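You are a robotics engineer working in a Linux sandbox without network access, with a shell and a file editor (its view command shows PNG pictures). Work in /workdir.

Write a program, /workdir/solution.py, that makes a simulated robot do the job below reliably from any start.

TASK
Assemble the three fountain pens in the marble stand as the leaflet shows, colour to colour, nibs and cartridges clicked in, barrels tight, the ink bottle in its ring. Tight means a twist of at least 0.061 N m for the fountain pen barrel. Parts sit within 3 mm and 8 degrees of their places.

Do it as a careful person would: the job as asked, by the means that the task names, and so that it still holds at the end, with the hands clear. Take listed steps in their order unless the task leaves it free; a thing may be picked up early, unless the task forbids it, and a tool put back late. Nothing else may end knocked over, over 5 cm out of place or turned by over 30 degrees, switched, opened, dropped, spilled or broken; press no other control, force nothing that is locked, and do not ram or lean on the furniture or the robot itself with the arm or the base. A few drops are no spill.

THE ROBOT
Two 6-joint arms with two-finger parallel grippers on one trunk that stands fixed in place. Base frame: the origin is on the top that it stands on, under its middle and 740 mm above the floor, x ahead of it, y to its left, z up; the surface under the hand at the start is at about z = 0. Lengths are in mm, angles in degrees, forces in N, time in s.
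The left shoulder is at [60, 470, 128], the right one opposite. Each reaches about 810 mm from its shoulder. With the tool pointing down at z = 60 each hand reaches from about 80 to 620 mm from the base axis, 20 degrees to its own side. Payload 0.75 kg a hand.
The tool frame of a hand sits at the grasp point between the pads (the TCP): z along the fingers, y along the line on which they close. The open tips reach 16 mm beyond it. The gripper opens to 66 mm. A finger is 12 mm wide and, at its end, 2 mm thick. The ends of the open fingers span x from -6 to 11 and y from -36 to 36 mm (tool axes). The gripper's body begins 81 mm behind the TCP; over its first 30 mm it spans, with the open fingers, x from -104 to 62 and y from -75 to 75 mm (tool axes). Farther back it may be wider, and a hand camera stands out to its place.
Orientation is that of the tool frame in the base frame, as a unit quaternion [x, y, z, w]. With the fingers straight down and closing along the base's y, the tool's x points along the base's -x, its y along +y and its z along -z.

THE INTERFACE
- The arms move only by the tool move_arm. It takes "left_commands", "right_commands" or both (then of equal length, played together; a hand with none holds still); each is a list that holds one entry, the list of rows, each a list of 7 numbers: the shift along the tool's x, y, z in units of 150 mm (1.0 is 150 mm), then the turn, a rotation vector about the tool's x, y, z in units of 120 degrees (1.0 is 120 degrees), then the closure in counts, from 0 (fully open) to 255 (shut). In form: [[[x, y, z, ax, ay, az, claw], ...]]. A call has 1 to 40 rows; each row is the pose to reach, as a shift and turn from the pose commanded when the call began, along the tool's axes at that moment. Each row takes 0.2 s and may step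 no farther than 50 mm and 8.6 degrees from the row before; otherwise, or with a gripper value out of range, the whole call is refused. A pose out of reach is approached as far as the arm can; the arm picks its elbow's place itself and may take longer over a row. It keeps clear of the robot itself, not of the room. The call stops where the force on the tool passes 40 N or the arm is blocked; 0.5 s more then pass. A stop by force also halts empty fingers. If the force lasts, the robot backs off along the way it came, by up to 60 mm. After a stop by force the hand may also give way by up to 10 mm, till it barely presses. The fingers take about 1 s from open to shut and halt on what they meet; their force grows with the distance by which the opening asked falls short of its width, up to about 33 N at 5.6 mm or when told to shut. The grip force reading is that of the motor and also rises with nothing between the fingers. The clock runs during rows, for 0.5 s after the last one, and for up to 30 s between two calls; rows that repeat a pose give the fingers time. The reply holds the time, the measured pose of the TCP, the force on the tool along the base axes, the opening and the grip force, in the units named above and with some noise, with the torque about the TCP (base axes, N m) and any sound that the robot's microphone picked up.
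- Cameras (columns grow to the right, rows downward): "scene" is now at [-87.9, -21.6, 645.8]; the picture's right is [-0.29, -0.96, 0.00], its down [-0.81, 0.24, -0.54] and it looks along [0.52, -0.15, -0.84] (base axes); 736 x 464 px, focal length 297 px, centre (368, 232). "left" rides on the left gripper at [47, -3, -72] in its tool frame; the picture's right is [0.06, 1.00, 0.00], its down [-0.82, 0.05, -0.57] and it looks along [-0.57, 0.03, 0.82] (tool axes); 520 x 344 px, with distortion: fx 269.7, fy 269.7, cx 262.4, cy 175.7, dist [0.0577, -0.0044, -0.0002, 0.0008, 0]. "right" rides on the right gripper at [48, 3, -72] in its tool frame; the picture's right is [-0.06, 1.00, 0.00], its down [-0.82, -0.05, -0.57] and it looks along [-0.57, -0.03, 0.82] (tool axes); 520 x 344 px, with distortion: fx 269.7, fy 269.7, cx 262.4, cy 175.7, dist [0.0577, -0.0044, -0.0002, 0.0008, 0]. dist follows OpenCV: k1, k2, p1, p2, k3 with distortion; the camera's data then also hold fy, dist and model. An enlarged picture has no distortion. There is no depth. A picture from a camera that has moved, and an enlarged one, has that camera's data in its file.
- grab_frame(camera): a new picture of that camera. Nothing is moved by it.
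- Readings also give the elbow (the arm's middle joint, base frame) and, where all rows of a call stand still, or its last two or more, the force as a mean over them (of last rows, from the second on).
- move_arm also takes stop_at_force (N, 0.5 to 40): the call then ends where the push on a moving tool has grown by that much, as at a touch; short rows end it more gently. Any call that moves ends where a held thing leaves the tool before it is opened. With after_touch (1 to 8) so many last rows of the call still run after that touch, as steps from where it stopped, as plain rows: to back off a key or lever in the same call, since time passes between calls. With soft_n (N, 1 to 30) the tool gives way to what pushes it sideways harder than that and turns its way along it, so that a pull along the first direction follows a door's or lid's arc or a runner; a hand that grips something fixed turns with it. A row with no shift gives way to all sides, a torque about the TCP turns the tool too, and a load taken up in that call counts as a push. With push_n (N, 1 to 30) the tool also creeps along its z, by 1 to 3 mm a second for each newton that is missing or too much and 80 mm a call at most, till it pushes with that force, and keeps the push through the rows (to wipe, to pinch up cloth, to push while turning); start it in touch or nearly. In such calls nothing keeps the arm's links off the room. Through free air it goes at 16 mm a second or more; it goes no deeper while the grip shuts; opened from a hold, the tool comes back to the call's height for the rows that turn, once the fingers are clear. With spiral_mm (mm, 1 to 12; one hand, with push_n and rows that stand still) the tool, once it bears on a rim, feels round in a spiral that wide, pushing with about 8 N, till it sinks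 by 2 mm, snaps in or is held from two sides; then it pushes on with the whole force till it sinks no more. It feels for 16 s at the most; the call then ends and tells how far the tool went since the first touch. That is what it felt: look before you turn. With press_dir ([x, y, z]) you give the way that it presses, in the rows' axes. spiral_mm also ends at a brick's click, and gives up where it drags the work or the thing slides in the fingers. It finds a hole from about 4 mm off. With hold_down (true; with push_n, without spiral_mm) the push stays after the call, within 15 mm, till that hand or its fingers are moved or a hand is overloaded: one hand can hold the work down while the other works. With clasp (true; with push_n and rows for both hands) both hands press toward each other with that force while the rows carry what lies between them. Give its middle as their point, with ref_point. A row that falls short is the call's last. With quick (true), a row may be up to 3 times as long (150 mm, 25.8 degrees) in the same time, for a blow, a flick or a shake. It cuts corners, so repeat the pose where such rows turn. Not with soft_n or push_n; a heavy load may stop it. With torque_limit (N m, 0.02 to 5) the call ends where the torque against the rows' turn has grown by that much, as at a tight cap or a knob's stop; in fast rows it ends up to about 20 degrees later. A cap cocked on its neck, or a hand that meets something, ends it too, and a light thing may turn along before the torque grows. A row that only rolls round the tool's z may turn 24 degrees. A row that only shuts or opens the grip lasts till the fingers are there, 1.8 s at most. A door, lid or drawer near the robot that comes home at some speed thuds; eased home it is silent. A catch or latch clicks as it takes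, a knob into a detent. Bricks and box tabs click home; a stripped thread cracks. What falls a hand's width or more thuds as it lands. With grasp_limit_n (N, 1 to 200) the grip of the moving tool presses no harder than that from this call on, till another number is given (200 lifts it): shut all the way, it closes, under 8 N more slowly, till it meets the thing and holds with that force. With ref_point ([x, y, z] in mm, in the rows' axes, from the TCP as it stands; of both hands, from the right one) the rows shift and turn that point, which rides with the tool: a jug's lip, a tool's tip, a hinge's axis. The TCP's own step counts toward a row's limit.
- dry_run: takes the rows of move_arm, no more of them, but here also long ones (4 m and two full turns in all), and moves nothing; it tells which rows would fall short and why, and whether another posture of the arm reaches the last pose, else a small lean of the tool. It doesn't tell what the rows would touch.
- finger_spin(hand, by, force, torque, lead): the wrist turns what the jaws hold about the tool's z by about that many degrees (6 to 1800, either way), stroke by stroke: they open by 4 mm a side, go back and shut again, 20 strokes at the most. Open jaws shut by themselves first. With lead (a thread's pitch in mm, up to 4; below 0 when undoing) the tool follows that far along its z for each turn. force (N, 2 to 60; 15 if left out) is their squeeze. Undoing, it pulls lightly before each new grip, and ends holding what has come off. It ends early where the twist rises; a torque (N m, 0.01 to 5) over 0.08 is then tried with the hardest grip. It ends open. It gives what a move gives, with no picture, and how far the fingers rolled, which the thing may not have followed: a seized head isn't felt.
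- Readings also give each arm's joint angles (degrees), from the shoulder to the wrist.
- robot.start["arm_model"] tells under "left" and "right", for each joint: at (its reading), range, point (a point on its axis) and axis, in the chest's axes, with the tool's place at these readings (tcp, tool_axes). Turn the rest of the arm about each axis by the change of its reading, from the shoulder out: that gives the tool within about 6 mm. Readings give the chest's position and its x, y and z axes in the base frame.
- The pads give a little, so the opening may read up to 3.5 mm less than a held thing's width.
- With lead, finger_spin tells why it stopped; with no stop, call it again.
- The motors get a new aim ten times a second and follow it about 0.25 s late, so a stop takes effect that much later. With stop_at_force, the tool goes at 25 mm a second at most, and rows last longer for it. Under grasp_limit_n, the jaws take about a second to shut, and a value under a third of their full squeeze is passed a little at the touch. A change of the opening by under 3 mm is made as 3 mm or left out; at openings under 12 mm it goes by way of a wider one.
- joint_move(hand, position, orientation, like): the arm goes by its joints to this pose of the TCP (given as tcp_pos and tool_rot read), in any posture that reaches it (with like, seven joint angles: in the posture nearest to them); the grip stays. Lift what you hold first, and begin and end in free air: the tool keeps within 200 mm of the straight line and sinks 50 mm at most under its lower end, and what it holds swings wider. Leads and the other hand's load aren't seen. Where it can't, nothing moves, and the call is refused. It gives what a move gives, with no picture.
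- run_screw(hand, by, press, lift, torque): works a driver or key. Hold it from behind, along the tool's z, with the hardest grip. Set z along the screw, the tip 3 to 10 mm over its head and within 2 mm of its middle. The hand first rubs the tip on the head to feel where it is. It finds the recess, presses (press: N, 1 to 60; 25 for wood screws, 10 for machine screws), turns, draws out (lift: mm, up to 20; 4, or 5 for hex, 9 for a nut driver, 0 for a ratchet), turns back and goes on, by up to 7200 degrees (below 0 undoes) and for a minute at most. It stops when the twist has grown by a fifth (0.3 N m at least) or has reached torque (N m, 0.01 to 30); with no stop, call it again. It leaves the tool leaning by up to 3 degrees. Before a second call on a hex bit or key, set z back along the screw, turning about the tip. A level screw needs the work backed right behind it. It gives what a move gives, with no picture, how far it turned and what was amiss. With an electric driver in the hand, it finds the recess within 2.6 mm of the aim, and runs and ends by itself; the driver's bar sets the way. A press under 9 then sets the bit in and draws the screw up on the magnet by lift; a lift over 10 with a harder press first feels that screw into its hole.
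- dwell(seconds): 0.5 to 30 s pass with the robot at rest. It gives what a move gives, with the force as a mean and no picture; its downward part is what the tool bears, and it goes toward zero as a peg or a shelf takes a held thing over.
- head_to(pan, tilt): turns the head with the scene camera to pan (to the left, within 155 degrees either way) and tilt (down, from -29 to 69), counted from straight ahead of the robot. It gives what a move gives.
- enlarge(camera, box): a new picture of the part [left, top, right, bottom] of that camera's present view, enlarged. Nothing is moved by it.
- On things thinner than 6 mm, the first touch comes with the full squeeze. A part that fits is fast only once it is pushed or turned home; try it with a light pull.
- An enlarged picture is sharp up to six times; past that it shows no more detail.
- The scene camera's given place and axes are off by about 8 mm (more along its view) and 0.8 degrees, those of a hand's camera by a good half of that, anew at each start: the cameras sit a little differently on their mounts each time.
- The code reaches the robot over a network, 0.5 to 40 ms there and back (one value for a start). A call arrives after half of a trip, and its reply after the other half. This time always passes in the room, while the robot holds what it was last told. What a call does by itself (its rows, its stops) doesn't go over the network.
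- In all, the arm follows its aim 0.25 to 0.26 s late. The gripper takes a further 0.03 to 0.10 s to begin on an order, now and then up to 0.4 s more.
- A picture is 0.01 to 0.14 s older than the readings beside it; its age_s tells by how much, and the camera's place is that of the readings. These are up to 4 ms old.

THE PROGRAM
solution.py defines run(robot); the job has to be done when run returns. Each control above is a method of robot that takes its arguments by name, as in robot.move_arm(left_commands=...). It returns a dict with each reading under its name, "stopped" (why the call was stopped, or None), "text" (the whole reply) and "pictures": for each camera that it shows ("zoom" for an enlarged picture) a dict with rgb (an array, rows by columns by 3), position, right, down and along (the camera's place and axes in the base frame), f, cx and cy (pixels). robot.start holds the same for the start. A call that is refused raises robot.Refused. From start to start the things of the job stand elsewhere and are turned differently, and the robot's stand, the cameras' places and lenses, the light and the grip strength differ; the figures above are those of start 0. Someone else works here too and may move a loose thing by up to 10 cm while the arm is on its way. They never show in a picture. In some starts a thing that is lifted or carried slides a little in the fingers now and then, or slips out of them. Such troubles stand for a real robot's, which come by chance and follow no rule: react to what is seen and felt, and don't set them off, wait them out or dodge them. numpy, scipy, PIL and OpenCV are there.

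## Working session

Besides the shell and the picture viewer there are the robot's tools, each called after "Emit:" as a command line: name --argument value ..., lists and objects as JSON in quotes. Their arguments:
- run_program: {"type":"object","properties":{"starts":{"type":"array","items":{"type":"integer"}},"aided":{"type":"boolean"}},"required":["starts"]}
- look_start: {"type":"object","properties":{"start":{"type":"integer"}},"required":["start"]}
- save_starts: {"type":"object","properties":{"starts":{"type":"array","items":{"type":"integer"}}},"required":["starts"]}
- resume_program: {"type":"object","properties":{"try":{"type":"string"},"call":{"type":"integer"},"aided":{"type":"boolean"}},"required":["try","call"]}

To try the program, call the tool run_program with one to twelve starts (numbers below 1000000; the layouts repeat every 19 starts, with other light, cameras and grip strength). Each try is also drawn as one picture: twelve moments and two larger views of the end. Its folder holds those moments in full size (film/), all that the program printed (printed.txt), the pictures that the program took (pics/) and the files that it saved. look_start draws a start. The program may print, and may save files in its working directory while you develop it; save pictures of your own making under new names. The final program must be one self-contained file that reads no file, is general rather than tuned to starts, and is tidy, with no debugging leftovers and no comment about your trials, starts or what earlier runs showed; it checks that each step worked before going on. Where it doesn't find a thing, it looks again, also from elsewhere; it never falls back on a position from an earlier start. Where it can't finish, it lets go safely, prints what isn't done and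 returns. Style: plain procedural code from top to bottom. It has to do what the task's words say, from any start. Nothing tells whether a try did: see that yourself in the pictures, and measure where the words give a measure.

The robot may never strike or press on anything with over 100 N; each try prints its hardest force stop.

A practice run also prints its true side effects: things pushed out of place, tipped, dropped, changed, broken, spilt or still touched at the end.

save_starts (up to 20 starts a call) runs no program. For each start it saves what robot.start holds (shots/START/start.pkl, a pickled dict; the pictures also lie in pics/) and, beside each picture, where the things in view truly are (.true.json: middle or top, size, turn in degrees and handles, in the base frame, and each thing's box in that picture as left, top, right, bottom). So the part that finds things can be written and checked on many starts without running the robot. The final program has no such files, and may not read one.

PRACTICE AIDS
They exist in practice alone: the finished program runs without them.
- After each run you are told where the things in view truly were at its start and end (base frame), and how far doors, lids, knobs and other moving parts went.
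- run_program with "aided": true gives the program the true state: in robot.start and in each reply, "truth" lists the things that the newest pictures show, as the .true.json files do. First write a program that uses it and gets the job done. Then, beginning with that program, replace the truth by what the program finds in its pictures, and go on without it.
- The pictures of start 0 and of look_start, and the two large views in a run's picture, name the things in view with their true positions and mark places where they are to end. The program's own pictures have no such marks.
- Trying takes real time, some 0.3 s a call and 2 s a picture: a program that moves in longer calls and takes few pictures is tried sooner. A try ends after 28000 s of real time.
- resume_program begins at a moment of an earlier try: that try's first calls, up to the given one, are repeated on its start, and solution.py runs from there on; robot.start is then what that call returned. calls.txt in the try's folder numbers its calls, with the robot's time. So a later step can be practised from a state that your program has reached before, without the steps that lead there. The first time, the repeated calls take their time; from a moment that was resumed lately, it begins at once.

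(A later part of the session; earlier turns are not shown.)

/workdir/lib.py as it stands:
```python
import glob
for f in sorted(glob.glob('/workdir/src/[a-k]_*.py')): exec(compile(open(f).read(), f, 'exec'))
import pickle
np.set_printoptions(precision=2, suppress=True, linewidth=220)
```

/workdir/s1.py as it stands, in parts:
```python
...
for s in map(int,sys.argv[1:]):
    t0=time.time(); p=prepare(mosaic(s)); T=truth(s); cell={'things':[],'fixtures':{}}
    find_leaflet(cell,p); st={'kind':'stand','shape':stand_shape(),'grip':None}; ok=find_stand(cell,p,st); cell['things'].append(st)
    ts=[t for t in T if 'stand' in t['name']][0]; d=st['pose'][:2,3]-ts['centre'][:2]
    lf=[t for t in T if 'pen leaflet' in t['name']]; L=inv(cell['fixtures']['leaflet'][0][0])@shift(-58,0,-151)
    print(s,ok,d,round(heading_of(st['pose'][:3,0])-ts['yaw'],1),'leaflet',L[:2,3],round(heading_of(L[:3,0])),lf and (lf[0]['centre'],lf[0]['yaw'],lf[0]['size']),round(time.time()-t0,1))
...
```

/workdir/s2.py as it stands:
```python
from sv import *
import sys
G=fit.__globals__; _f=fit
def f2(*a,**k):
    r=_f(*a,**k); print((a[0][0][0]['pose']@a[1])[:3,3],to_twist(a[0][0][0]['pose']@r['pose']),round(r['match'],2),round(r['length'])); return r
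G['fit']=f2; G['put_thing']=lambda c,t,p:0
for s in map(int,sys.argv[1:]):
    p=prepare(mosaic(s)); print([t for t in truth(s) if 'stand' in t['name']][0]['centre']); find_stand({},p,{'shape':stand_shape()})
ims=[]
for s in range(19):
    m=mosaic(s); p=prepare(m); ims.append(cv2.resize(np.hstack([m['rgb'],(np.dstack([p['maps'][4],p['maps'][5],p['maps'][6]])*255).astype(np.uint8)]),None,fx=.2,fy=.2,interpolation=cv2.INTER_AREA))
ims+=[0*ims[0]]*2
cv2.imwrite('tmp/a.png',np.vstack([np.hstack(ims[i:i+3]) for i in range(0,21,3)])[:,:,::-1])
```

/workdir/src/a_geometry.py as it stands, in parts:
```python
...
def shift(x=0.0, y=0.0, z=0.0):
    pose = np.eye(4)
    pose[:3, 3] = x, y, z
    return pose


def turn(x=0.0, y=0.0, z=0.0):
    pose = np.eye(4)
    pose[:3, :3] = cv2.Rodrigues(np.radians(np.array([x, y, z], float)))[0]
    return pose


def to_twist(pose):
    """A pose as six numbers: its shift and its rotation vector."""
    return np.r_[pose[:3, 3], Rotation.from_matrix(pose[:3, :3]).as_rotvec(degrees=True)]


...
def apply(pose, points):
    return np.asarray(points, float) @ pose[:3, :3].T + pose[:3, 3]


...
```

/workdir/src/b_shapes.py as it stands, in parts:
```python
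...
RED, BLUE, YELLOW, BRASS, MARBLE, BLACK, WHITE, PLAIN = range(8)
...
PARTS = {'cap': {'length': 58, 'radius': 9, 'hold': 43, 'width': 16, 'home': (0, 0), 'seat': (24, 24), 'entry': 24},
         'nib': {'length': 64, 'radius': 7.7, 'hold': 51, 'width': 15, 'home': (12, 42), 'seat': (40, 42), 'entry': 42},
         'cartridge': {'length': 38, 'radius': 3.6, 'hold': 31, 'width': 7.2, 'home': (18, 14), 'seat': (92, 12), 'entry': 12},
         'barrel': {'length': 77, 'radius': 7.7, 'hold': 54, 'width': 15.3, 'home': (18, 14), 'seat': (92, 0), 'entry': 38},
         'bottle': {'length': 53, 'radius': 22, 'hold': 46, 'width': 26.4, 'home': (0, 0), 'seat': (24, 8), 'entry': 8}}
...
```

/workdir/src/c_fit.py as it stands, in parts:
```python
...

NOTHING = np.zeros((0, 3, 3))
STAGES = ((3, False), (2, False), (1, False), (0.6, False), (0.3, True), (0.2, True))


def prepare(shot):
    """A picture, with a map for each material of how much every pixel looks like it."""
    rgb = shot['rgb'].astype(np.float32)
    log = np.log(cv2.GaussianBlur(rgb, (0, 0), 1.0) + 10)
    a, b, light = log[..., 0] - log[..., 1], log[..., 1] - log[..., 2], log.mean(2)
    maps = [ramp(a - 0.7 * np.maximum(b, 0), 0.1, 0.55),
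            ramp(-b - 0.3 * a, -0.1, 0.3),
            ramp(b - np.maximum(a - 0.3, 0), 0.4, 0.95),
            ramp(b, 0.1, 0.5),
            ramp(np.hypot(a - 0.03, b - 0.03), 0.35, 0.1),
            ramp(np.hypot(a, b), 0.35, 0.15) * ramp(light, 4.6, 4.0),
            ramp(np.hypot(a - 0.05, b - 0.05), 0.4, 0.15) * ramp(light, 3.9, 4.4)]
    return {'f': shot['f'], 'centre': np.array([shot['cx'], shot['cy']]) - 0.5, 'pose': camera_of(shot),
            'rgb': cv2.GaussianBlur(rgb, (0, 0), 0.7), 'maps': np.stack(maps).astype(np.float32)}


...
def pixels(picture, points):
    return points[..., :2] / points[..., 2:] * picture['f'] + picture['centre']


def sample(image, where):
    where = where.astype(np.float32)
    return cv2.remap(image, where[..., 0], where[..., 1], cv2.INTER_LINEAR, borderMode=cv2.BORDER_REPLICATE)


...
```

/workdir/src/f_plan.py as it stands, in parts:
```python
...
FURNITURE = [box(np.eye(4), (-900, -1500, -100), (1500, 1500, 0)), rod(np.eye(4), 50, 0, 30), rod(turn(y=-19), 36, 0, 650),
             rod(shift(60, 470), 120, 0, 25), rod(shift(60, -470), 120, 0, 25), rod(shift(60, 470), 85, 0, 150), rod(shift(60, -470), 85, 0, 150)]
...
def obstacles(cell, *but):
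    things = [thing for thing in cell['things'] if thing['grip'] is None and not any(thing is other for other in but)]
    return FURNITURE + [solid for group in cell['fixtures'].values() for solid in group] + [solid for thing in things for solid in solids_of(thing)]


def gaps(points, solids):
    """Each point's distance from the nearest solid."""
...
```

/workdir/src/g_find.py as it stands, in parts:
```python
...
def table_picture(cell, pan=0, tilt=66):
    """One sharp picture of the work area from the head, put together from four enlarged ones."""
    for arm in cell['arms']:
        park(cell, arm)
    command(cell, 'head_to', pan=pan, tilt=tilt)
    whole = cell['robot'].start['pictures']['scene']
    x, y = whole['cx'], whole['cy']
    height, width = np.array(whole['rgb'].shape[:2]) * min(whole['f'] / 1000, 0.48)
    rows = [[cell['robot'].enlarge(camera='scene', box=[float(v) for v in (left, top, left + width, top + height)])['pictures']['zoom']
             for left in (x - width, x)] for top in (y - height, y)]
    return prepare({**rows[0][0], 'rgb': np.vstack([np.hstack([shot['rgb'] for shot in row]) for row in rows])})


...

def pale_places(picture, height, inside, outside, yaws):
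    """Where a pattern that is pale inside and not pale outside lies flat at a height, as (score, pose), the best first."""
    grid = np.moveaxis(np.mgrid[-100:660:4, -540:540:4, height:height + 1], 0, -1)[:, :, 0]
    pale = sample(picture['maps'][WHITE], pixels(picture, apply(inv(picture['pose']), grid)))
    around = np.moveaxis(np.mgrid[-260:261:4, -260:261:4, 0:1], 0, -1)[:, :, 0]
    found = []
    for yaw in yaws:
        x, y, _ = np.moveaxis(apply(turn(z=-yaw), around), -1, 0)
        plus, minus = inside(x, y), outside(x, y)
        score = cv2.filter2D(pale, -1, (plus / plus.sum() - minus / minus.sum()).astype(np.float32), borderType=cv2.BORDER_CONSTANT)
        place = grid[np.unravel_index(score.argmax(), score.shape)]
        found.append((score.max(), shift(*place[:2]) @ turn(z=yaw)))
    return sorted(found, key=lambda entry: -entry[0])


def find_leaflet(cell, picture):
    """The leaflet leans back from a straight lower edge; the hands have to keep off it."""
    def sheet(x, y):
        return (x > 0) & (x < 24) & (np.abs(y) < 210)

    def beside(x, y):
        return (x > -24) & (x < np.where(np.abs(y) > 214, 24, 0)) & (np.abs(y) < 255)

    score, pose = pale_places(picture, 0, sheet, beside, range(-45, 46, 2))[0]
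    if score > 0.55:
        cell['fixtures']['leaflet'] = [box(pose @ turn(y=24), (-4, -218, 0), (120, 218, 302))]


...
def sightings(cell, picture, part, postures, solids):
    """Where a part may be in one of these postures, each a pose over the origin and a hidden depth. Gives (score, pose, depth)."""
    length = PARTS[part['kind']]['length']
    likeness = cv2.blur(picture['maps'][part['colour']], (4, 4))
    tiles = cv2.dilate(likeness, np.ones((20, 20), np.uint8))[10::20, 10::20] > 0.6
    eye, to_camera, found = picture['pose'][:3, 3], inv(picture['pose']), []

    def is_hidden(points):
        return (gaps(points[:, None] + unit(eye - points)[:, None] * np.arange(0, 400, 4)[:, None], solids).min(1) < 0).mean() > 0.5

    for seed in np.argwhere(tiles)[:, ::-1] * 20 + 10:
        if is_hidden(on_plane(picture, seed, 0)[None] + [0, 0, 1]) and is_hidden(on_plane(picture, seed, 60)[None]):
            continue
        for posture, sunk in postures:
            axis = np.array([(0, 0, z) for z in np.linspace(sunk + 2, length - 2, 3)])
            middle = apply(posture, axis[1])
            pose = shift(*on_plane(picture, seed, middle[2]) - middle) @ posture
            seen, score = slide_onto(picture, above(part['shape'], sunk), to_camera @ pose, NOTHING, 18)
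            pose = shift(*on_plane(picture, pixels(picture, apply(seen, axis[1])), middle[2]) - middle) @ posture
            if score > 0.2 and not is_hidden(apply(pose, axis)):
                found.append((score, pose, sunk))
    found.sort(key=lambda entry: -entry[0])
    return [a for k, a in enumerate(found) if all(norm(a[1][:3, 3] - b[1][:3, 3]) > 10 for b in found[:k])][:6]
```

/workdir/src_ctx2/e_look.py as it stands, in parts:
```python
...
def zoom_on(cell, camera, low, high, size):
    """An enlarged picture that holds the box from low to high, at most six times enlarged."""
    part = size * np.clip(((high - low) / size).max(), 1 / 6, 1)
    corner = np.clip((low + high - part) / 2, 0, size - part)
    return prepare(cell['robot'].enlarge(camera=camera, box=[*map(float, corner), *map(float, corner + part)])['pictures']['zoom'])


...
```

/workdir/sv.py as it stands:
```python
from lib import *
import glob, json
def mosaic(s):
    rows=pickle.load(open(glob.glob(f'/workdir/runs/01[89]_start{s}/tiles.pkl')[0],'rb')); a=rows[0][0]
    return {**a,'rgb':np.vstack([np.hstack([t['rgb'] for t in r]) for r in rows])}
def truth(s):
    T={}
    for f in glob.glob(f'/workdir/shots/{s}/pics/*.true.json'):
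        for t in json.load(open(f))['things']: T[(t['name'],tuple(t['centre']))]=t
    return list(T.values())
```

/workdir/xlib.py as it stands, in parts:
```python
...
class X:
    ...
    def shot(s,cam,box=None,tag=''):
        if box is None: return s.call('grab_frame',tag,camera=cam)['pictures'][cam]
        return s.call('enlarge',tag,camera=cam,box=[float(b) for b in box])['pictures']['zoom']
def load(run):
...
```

View /workdir/tmp/a.png

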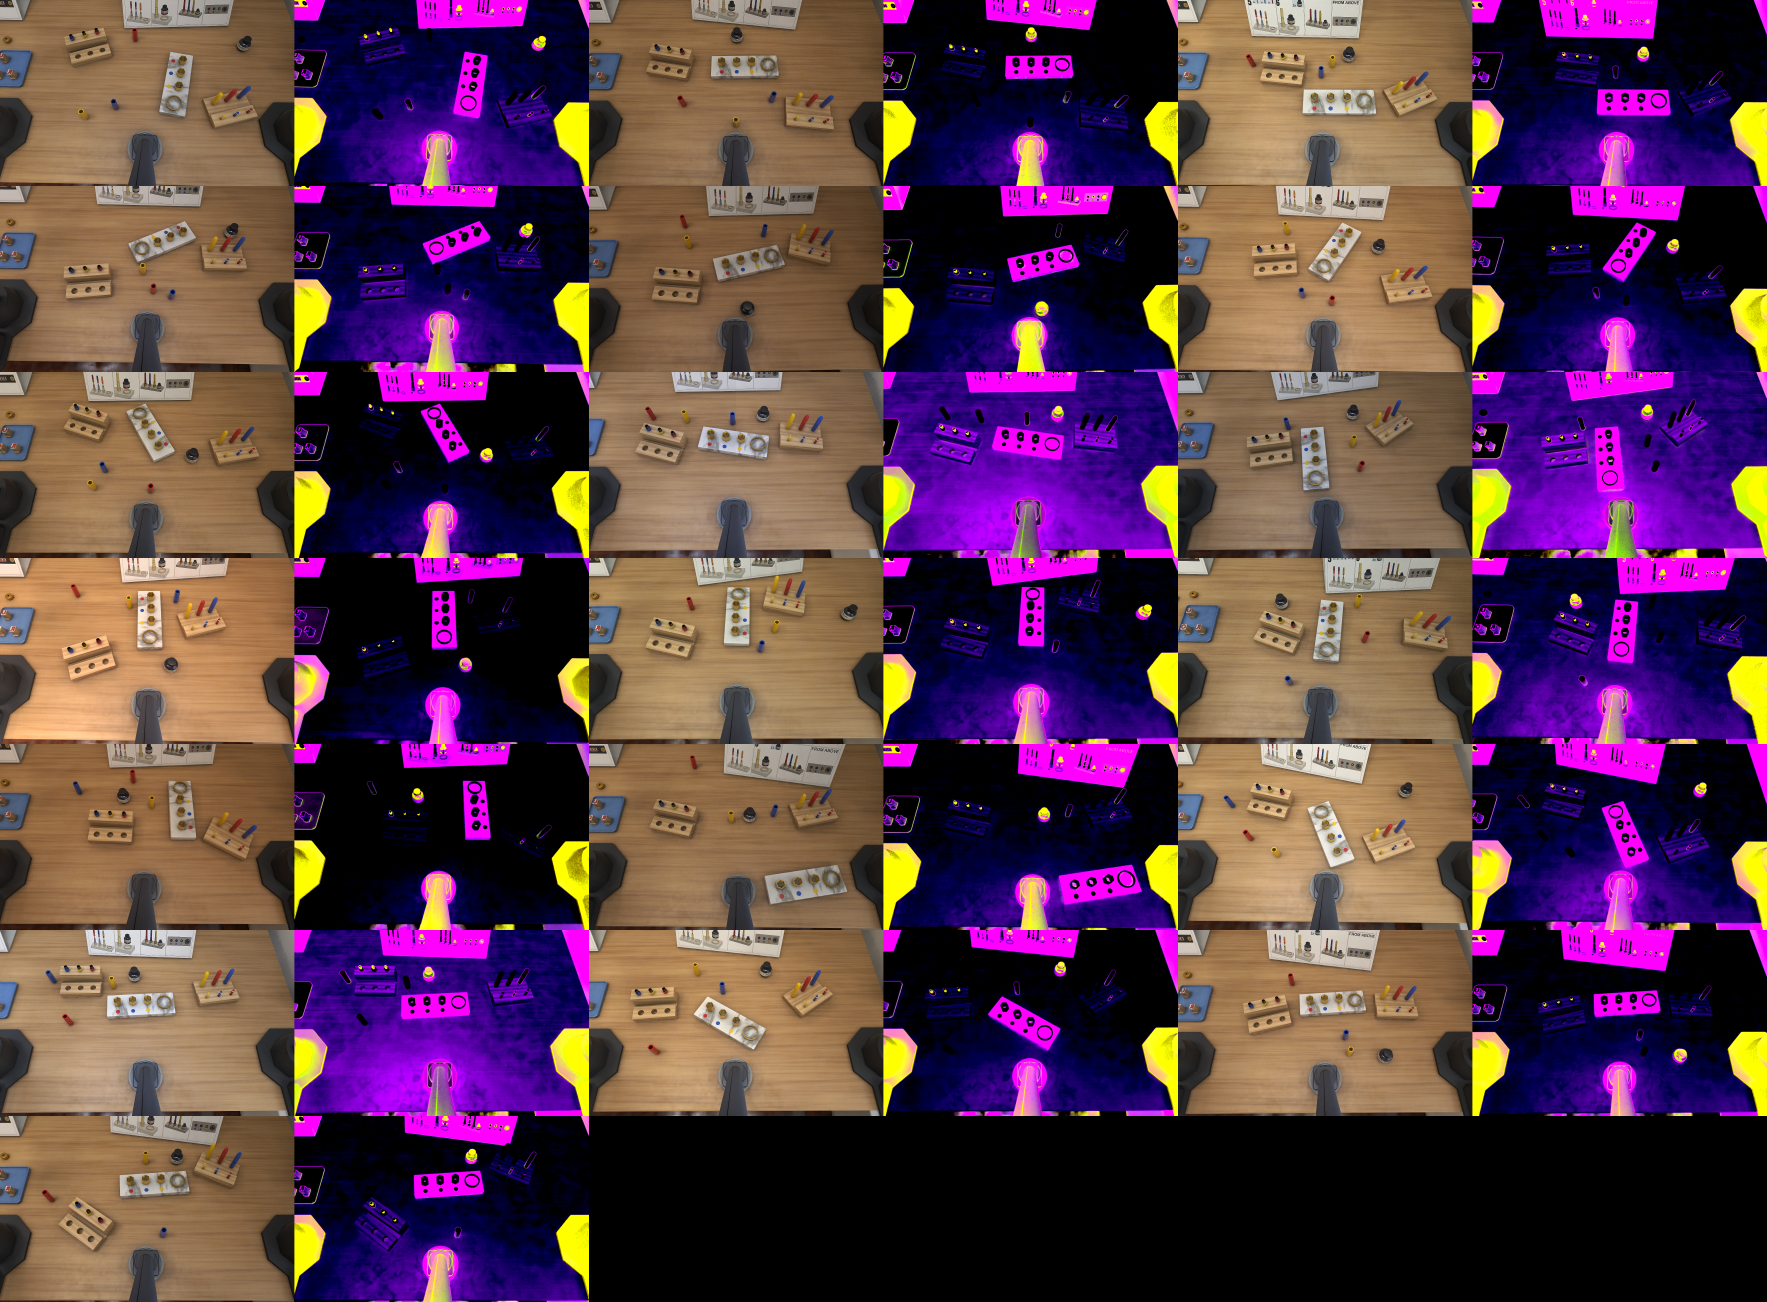

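```bash
cd /workdir; python3 - <<'E'
from sv import *
def ab(rgb):
    l=np.log(rgb.astype(float)+10); return np.stack([l[...,0]-l[...,1],l[...,1]-l[...,2],l.mean(-1)],-1)
for s in range(19):
    m=mosaic(s); p=prepare(m); A=ab(cv2.blur(m['rgb'],(3,3))); ts=[t for t in truth(s) if 'stand' in t['name']][0]
    P=shift(*ts['centre'][:2])@turn(z=ts['yaw']); g=np.array([(x,y,24) for x in range(-100,100,4) for y in range(-30,31,4)])
    M=sample(A.astype(np.float32),pixels(p,apply(inv(p['pose'])@P,g))[None])[0]
    st=pickle.load(open(f'shots/{s}/start.pkl','rb')); H=[np.median(ab(st['pictures'][n]['rgb'])[:200].reshape(-1,3),0) for n in('left','right')]
    w=np.median(A.reshape(-1,3),0); mm=np.median(M,0)
    print(s,'wood',w,'marble',mm,'diff',w-mm,'hands',*H)
E
```

```text
0 wood [0.23 0.3  4.76] marble [0.02 0.01 5.04] diff [ 0.21  0.29 -0.28] hands [0.21 0.28 4.84] [0.2  0.27 4.76]
1 wood [0.26 0.34 4.65] marble [0.05 0.06 4.94] diff [ 0.21  0.28 -0.29] hands [0.23 0.35 4.86] [0.28 0.37 4.73]
2 wood [0.2  0.33 4.91] marble [0.01 0.06 5.19] diff [ 0.19  0.27 -0.28] hands [0.21 0.33 5.05] [0.23 0.32 5.  ]
3 wood [0.25 0.3  4.74] marble [0.04 0.02 5.03] diff [ 0.21  0.28 -0.28] hands [0.21 0.29 4.85] [0.28 0.3  4.89]
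4 wood [0.28 0.33 4.54] marble [0.06 0.05 4.77] diff [ 0.21  0.28 -0.22] hands [0.26 0.3  4.67] [0.22 0.27 4.48]
5 wood [0.24 0.34 4.87] marble [0.05 0.07 5.17] diff [ 0.19  0.28 -0.3 ] hands [0.23 0.35 5.08] [0.25 0.35 4.82]
6 wood [0.26 0.35 4.73] marble [0.05 0.08 5.  ] diff [ 0.21  0.27 -0.26] hands [0.29 0.41 4.83] [0.29 0.38 4.79]
7 wood [0.2  0.22 4.84] marble [-0.01 -0.06  5.12] diff [ 0.21  0.28 -0.28] hands [0.22 0.25 4.72] [0.25 0.26 5.04]
8 wood [0.19 0.23 4.7 ] marble [-0.02 -0.05  4.99] diff [ 0.21  0.28 -0.29] hands [0.19 0.26 4.6 ] [0.16 0.19 4.92]
9 wood [0.3  0.37 4.99] marble [0.11 0.09 5.22] diff [ 0.19  0.28 -0.23] hands [0.22 0.31 4.95] [0.25 0.34 4.82]
10 wood [0.2  0.34 4.86] marble [0.   0.06 5.15] diff [ 0.2   0.28 -0.29] hands [0.19 0.33 4.82] [0.25 0.32 4.67]
11 wood [0.19 0.3  4.84] marble [-0.01  0.03  5.09] diff [ 0.2   0.27 -0.25] hands [0.2  0.3  4.97] [0.05 0.1  4.86]
12 wood [0.3  0.38 4.67] marble [0.1  0.1  4.93] diff [ 0.21  0.28 -0.27] hands [0.25 0.38 4.91] [0.24 0.36 4.91]
13 wood [0.25 0.33 4.7 ] marble [0.03 0.05 4.96] diff [ 0.22  0.28 -0.27] hands [0.21 0.34 4.94] [0.22 0.29 4.75]
14 wood [0.21 0.32 4.96] marble [0.02 0.04 5.34] diff [ 0.2   0.28 -0.38] hands [0.17 0.31 5.  ] [0.13 0.17 5.03]
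15 wood [0.19 0.25 4.95] marble [-0.01 -0.03  5.19] diff [ 0.2   0.28 -0.25] hands [0.17 0.21 4.79] [0.18 0.22 4.96]
16 wood [0.24 0.35 4.91] marble [0.04 0.07 5.21] diff [ 0.2   0.28 -0.31] hands [0.27 0.36 4.81] [0.21 0.31 4.84]
17 wood [0.24 0.32 4.84] marble [0.05 0.06 5.06] diff [ 0.19  0.26 -0.23] hands [0.22 0.28 4.71] [0.22 0.31 4.97]
18 wood [0.24 0.32 4.76] marble [0.03 0.05 5.01] diff [ 0.21  0.28 -0.25] hands [0.25 0.36 5.13] [0.15 0.28 4.68]
```

```bash
cd /workdir; python3 - <<'E'
p='/workdir/src/c_fit.py'; s=open(p).read()
s=s.replace('''def prepare(shot):
    """A picture, with a map for each material of how much every pixel looks like it."""
    rgb = shot['rgb'].astype(np.float32)
    log = np.log(cv2.GaussianBlur(rgb, (0, 0), 1.0) + 10)
    a, b, light = log[..., 0] - log[..., 1], log[..., 1] - log[..., 2], log.mean(2)
''','''def tones(rgb):
    """Red over green, green over blue, and brightness, as logarithms."""
    log = np.log(cv2.GaussianBlur(rgb.astype(np.float32), (0, 0), 1.0) + 10)
    return np.dstack([log[..., 0] - log[..., 1], log[..., 1] - log[..., 2], log.mean(2)])


def colour_cast(shot):
    """How far a camera and the light shift the tones, told from the wooden top."""
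    values = tones(shot['rgb']).reshape(-1, 3)
    wood = values[(np.abs(values - WOOD) < [0.15, 0.18, 0.6]).all(1)]
    return np.median(wood, axis=0) - WOOD if len(wood) > 1000 else np.zeros(3)


def prepare(shot, cast):
    """A picture, with a map for each material of how much every pixel looks like it."""
    rgb = shot['rgb'].astype(np.float32)
    a, b, light = np.moveaxis(tones(rgb) - cast, -1, 0)
''')
s=s.replace("NOTHING = np.zeros((0, 3, 3))\n","NOTHING = np.zeros((0, 3, 3))\nWOOD = np.array([0.24, 0.32, 4.8])\n")
open(p,'w').write(s)
p='/workdir/src/g_find.py'; s=open(p).read()
s=s.replace("cv2.BORDER_CONSTANT","cv2.BORDER_REPLICATE").replace("for row in rows])})","for row in rows])}, cell['cast']['scene'])")
open(p,'w').write(s)
p='/workdir/src/e_look.py'; s=open(p).read()
s=s.replace("['pictures']['zoom'])","['pictures']['zoom'], cell['cast'][camera])")
open(p,'w').write(s)
E
cat >> sv.py <<'E'
def start(s): return pickle.load(open(f'/workdir/shots/{s}/start.pkl','rb'))
def picture(s): return prepare(mosaic(s),colour_cast(start(s)['pictures']['scene']))
E
sed -i 's/p=prepare(mosaic(s))/p=picture(s)/' s1.py
python3 - <<'E'
from sv import *
for s in (4,7,8,9,11,14,15): print(s,*[colour_cast(start(s)['pictures'][n])+WOOD for n in('scene','left','right')])
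E
python3 s1.py 0 7 13 18
```

```text
4 [0.27 0.33 4.66] [0.27 0.33 4.71] [0.24 0.31 4.51]
7 [0.2  0.23 4.92] [0.23 0.28 4.75] [0.26 0.29 5.05]
8 [0.2  0.25 4.74] [0.2  0.28 4.61] [0.22 0.28 4.93]
9 [0.3  0.38 5.03] [0.24 0.36 4.97] [0.26 0.36 4.82]
11 [0.19 0.33 4.9 ] [0.21 0.32 5.01] [0.19 0.3  4.81]
14 [0.22 0.34 4.94] [0.18 0.33 5.02] [0.2  0.33 5.02]
15 [0.19 0.26 4.98] [0.19 0.25 4.8 ] [0.2  0.27 4.98]Traceback (most recent call last):
  File "/workdir/s1.py", line 10, in <module>
    ts=[t for t in T if 'stand' in t['name']][0]; d=st['pose'][:2,3]-ts['centre'][:2]
                                                    ~~^^^^^^^^
KeyError: 'pose'
```

```bash
cd /workdir; sed -i 's/p=prepare(mosaic(s))/p=picture(s)/; /^ims=/,$d' s2.py; python3 s2.py 0 7
```

```text
[226.0, -106.0, 24.0]
[ 508. -220.   -0.] [ 516.55 -212.55    4.87    0.19   -0.75   92.42] 0.25 1665
[ 508. -220.   -0.] [ 513.61 -217.59    8.13    0.6     0.41  -87.55] 0.25 1671
[ 508. -216.    0.] [ 520.72 -212.1    -0.29    0.22    0.11   91.96] 0.26 1663
[ 508. -216.    0.] [ 512.91 -217.6     8.81    0.31    0.3   -87.77] 0.24 1669
[504. -24.   0.] [507.74 -20.88   7.87  -0.03  -1.06  92.47] 0.23 1599
[504. -24.   0.] [516.91 -19.86  -3.21  -0.11   0.48 -87.91] 0.22 1611
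[250.0, 0.0, 24.0]
[548. -72.   0.] [553.21 -73.64   7.64  -0.26  -0.09  91.15] 0.31 1350
[548. -72.   0.] [555.8  -63.73   4.66   0.34   0.19 -88.46] 0.28 1286
[552. -80.   0.] [550.64 -74.75  10.28  -0.3    0.03  91.07] 0.32 1348
[552. -80.   0.] [557.12 -63.94   3.33   0.47   0.26 -88.32] 0.28 1288
[552. -72.   0.] [553.44 -73.72   7.46  -0.44  -0.03  90.99] 0.3 1350
[552. -72.   0.] [556.63 -63.96   3.84   0.21  -0.01 -88.67] 0.28 1286
```

```bash
cd /workdir; python3 - <<'E'
from sv import *
p=picture(0)
F=pale_places(p,14,lambda x,y:(np.abs(x) < 114) & (np.abs(y) < 38),lambda x,y:(np.abs(x) < 140) & (np.abs(y) < 64) & ((np.abs(x) > 126) | (np.abs(y) > 50)),range(0,180,4))
for f in F[:12]: print(f[0],to_twist(f[1]))
print(p['maps'].shape,p['maps'][WHITE][400:500,860:900].mean())
E
```

```text
0.49728793 [ 508. -220.    0.    0.    0.   92.]
0.48252228 [ 508. -216.    0.    0.    0.   88.]
0.47431958 [504. -24.   0.   0.   0.  96.]
0.45339468 [504. -12.   0.   0.   0.  84.]
0.44820777 [ 220. -104.    0.    0.    0.  168.]
0.44526094 [ 220. -104.    0.    0.    0.  172.]
0.43768185 [ 580. -316.    0.    0.    0.  164.]
0.4313752 [576.  64.   0.   0.   0.   4.]
0.4294795 [616. 536.   0.   0.   0. 176.]
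0.42864424 [576.  60.   0.   0.   0.   8.]
0.4279372 [ 504. -232.    0.    0.    0.  100.]
0.42592496 [ 576. -316.    0.    0.    0.  160.]
(7, 928, 1472) 0.6667398
```

```bash
cd /workdir; python3 - <<'E'
p='/workdir/src/g_find.py'; s=open(p).read()
s=s.replace('''def pale_places(picture, height, inside, outside, yaws):
    """Where a pattern that is pale inside and not pale outside lies flat at a height, as (score, pose), the best first."""''','''def flat_places(picture, height, inside, outside, yaws):
    """Where a flat pattern with bare table around it lies at a height, as (score, pose), the best first."""''')
s=s.replace("pale = sample(picture['maps'][WHITE],","covered = sample(picture['maps'][[RED, BLUE, YELLOW, WHITE]].max(0),").replace("cv2.filter2D(pale, -1, (plus / plus.sum() - minus / minus.sum())","cv2.filter2D(covered, -1, (plus / plus.sum() - 1.5 * minus / minus.sum())").replace("pale_places","flat_places")
s=s.replace("if score > 0.55:","if score > 0.4:")
open(p,'w').write(s)
E
python3 s1.py 0 7 13 18
```

```text
0 True [-8.23  3.35] -0.5 leaflet [ 476. -120.] 3 [] 2.9
   barrel  | 0.87(2) 0.73 0.45 0.28 | 0.89(3) 0.83 0.62(8) 0.48 | 0.90(1) 0.63 0.35 0.25
   cartridge  | 0.68(4) 0.34 0.30 0.29 | 0.63(3) 0.29 0.28 0.28 | 0.58(3) 0.28 0.25 0.25
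   nib  | 0.38(6) 0.33 0.22 0.22 | 0.40(7) 0.23 0.23 0.23 | 0.39(7)
   cap  | 0.76(4) 0.47 0.36 0.31 | 0.73(5) 0.38 0.37 0.29 | 0.70(6) 0.40 0.33 0.32
   bottle  | 0.42(7) 0.26 0.22
20.0
7 True [16.84  7.64] 0.7 leaflet [520.  40.] 1 ([586.0, 26.0, 133.0], -89.0, [420.0, 193.0, 265.0]) 2.2
   barrel  | 0.93(1) 0.83 0.53 0.42 | 0.94(0) 0.90 0.53 0.53 | 0.92(1) 0.75 0.49 0.44
   cartridge  | 0.69(1) 0.30 0.28 0.26 | 0.67(0) 0.30 0.29 0.26 | 0.60 0.28 0.28 0.27
   nib  | 0.40(0) 0.23 | 0.45(2) 0.24 0.23 | 0.45(1) 0.24
   cap  | 0.82(2) 0.65 0.61 0.39 | 0.67(3) 0.58 0.52 0.48 | 0.82(2) 0.64 0.59 0.47
   bottle  | 0.52(3) 0.27 0.21
12.4Traceback (most recent call last):
  File "/workdir/s1.py", line 10, in <module>
    ts=[t for t in T if 'stand' in t['name']][0]; d=st['pose'][:2,3]-ts['centre'][:2]
                                                    ~~^^^^^^^^
KeyError: 'pose'
```

```bash
cd /workdir; python3 - <<'E'
p='/workdir/src/g_find.py'; s=open(p).read()
s=s.replace('''    around = np.move''','''    covered[gaps(grid * [1, 1, 0] + [0, 0, 20], FURNITURE[1:]) < 25] = 0
    around = np.move''')
s=s.replace('''    return sorted(found, key=lambda entry: -entry[0])
''','''    return distinct(found, 60)
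''')
s=s.replace('''    found.sort(key=lambda entry: -entry[0])
    return [a for k, a in enumerate(found) if all(norm(a[1][:3, 3] - b[1][:3, 3]) > 10 for b in found[:k])][:6]
''','''    return distinct(found, 10)[:6]
''')
s=s.replace('''def flat_places(''','''def distinct(found, apart):
    """Sorts (score, pose, ...) with the best first, and leaves out what lies near a better one."""
    found = sorted(found, key=lambda entry: -entry[0])
    return [a for k, a in enumerate(found) if all(norm(a[1][:3, 3] - b[1][:3, 3]) > apart for b in found[:k])]


def flat_places(''')
s=s.replace("(-4, -218, 0), (120, 218, 302)","(-12, -218, 0), (120, 218, 302)")
s=s[:s.rindex("\n\n")]+'''

def find_together(cell, picture, parts, spans):
    """Finds upright parts that stand these distances apart, as they do in one holder."""
    height, sunk = PARTS[parts[0]['kind']]['home']
    solids = obstacles(cell, *parts, without=parts[0]['group'])
    best = -np.inf, None
    for choice in product(*[sightings(cell, picture, part, [(shift(z=height), sunk)], solids) for part in parts]):
        apart = sorted(norm(a[1][:3, 3] - b[1][:3, 3]) for a, b in combinations(choice, 2))
        best = max(best, (sum(entry[0] - 0.25 for entry in choice) - np.abs(np.subtract(apart, spans)).sum() / 40, choice), key=lambda entry: entry[0])
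    if best[0] < 0:
        return False
    for part, (_, pose, sunk) in zip(parts, best[1]):
        part.update(pose=pose, sunk=sunk, seen=False)
    return True


'''
open(p,'w').write(s)
E
sed -i 's/shift(-58,0,-151)/shift(-54,0,-151)/' s1.py; (python3 s1.py 1 2 3 4 5 6 8 9 > tmp/s1a.txt &  python3 s1.py 10 11 12 13 14 15 16 17 18 > tmp/s1b.txt; wait); cat tmp/s1a.txt tmp/s1b.txt | awk '{ if ($1=="barrel"||$1=="cartridge"||$1=="nib"||$1=="cap"||$1=="bottle") { n=split($0,a,"|"); printf " %s:",substr($1,1,3); for(i=2;i<=n;i++){split(a[i],b," "); printf " %s,%s",b[1],b[2]} ; if($1=="bottle") printf "\n"} else if (NF>1) print }' | sed 's/0\././g' | cut -c1-260
```

```text
1 True [-11.55   .82] -.1 leaflet [492. -24.] -7 [] 5.1
 bar: .85(2),.80 .90(1),.83 .91(3),.67 car: .61(2),.31 .60(2),.29 .52,.27 nib: .39(2),.32 .41(2),.23 .38(3),.21 cap: .79(4),.37 .74(3),.39 .49,.44(4) bot: .45(3),.27
2 True [-11.36   8.84] -.1 leaflet [424.  8.] -1 [] 4.2
 bar: .90(1),.84 .91(2),.90 .93(1),.62 car: .69(2),.43 .67(2),.31 .61(1),.30 nib: .40(2),.29 .51(2),.24 .43(2),.25 cap: .84(3),.43 .69(1),.43 .73(1),.50 bot: .58(0),.30
3 True [1.84 -5.69] -.8 leaflet [516.  -8.] -1 [] 2.5
 bar: .93(4),.72 .93(5),.74 .92(4),.71 car: .69(6),.34 .69(5),.44 .62(4),.27 nib: .47,.34(3) .54(3),.28 .35(2),.22 cap: .63,.54 .52,.52(4) .72(2),.61 bot: .58(3),.36
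4 True [-6.28  6.4 ] .6 leaflet [ 468. -10.] 1 [] 6.2
 bar: .94(4),.83 .94(4),.92 .93(4),.66 car: .69(4),.29 .67(3),.31 .64(3),.33(10) nib: .38(0),.23 .49(3),.24 .36(1),.22 cap: .77(5),.63 .77(3),.54 .73(3),.65 bot: .45(2),.31
5 True [-9.27  3.93] .0 leaflet [456. -24.] -3 [] 5.1
 bar: .86(2),.64 .86(5),.66 .91(2),.67 car: .66(4),.36 .62(5),.28 .56(2),.27 nib: .33(4),.32 .44(6),.23 .37(4),.23 cap: .56(1),.38 .47(3),.37 .75(3),.53 bot: .42(2),.28
6 True [-5.05  3.11] .3 leaflet [472.  28.] 1 [] 4.9
 bar: .93(1),.60 .95(1),.85 .94(2),.70(10) car: .69(0),.32 .68(1),.41 .60(1),.27 nib: .37(1),.34 .38(4),.24 .36(1),.23 cap: .53,.49(1) .76(1),.48 .65,.61 bot: .55(1),.33
8 True [ 9.02 -3.65] -.1 leaflet [508. -2.] 11 [] 3.8
 bar: .95(3),.66(12) .95(3),.92 .95(3),.82 car: .70(3),.36 .70(3),.43 .62(3),.30 nib: .44,.36(1) .39(3),.24 .38(1),.21 cap: .62,.55 .78(1),.63 .76(2),.58 bot: .44,.42(4)
9 True [ 1.95 -7.28] -.5 leaflet [ 508. -108.] 5 [] 3.6
 bar: .93(2),.67 .91(3),.80 .92(2),.70 car: .68(3),.34 .65(3),.29 .61(2),.26 nib: .34,.31(3) .50(3),.24 .33(3),.21 cap: .69(5),.55 .72(2),.58 .76(2),.52 bot: .47,.42(2)
10 True [13.65 -2.35] -.1 leaflet [508. -56.] 9 [] 3.9
 bar: .95(2),.87 .96(3),.73 .94(2),.63 car: .69(2),.29 .69(1),.30 .68(2),.33(11) nib: .38(2),.36 .47(1),.24 .37(1),.21 cap: .83(0),.53 .64(3),.60 .74(3),.52 bot: .47(5),.35
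11 True [ 5.88 13.42] .1 leaflet [ 444. -212.] 3 [] 3.3
 bar: .94(8),.84 .91(8),.64 .92(6),.74 car: .68(8),.37 .70(7),.36 .66(6),.31 nib: .46,.37(2) .46(3),.23 .38(3),.23 cap: .81(2),.47 .46(3),.38 .77(2),.55 bot: .52(5),.38
12 True [6.32 8.42] -.2 leaflet [504. -56.] 3 [] 3.9
 bar: .87(2),.71 .88(1),.82 .87(1),.64(12) car: .65(2),.37 .63,.29 .58,.26 nib: .32(2),.23 .47(1),.23 .30(2),.23 cap: .73(3),.46 .75(4),.50 .71(1),.56 bot: .40(1),.31
13 True [-6.5 -6.1] -.3 leaflet [ 432. -16.] -9 [] 5.4
 bar: .93(2),.77 .96(2),.86 .93(2),.73 car: .71(3),.38 .68(2),.43 .64(2),.28 nib: .49,.34(4) .42(5),.23 .40(4),.21 cap: .78(5),.60 .81(2),.59 .72(3),.65 bot: .47,.45(2)
14 True [ 5.5  -5.47] -.7 leaflet [464.  6.] -15 [] 4.8
 bar: .85(3),.83 .90,.85(2) .88(1),.77 car: .61(2),.36 .60(2),.31 .51(3),.28 nib: .34(2),.30 .47(2),.23 .40(2), cap: .73(2),.47 .79(4),.52 .70(1),.52 bot: .53(4),.33
15 True [-2.41  8.26] 1.0 leaflet [48.  32.] -3 ([58.0, 15.0, 133.0], -92.0, [42.0, 193.0, 265.0]) 5.0
 bar: .96(2),.81 .96(3),.77 .96(1),.71 car: .67(3),.32(12) .69(1),.30 .64(1),.30(11) nib: .41(1),.23 .44(1),.24 .42(1),.22 cap: .78(0),.66 .72(4),.61 .71(0),.64 bot: .50(2),.30
16 True [.97 3.93] .4 leaflet [504.  36.] -7 ([594.0, 17.0, 133.0], -98.0, [42.0, 193.0, 265.0]) 2.6
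 bar: .92(3),.69 .93(2),.83 .94(3),.62 car: .70(2),.29(10) .68(2),.31 .63(2),.31 nib: .33(1),.23 .43(2),.23 .38(2),.23 cap: .62,.58 .64(2),.60 .71(2),.63 bot: .46(4),.25
17 True [-16.02   4.07] .7 leaflet [44.  28.] -9 ([553.0, 6.0, 133.0], -98.0, [42.0, 193.0, 265.0]) 3.7
 bar: .93(1),.69 .95(1),.79 .91(0),.77 car: .66,.33 .67,.31 .61,.28 nib: .37(2),.34 .51(1),.23 .36(0),.23 cap: .74(1),.59 .58(3),.52 .68(3),.64 bot: .59(2),.33
18 True [3.2  1.68] .4 leaflet [504. -56.] -9 [] 2.8
 bar: .94(0),.70 .97(1),.65 .95(2),.73 car: .70(1),.28 .70(1),.32(12) .66(1),.32 nib: .36(1),.24 .52(1),.25 .37(1),.24 cap: .69(1),.65 .64,.63(1) .77(1),.63 bot: .52(1),.26
```

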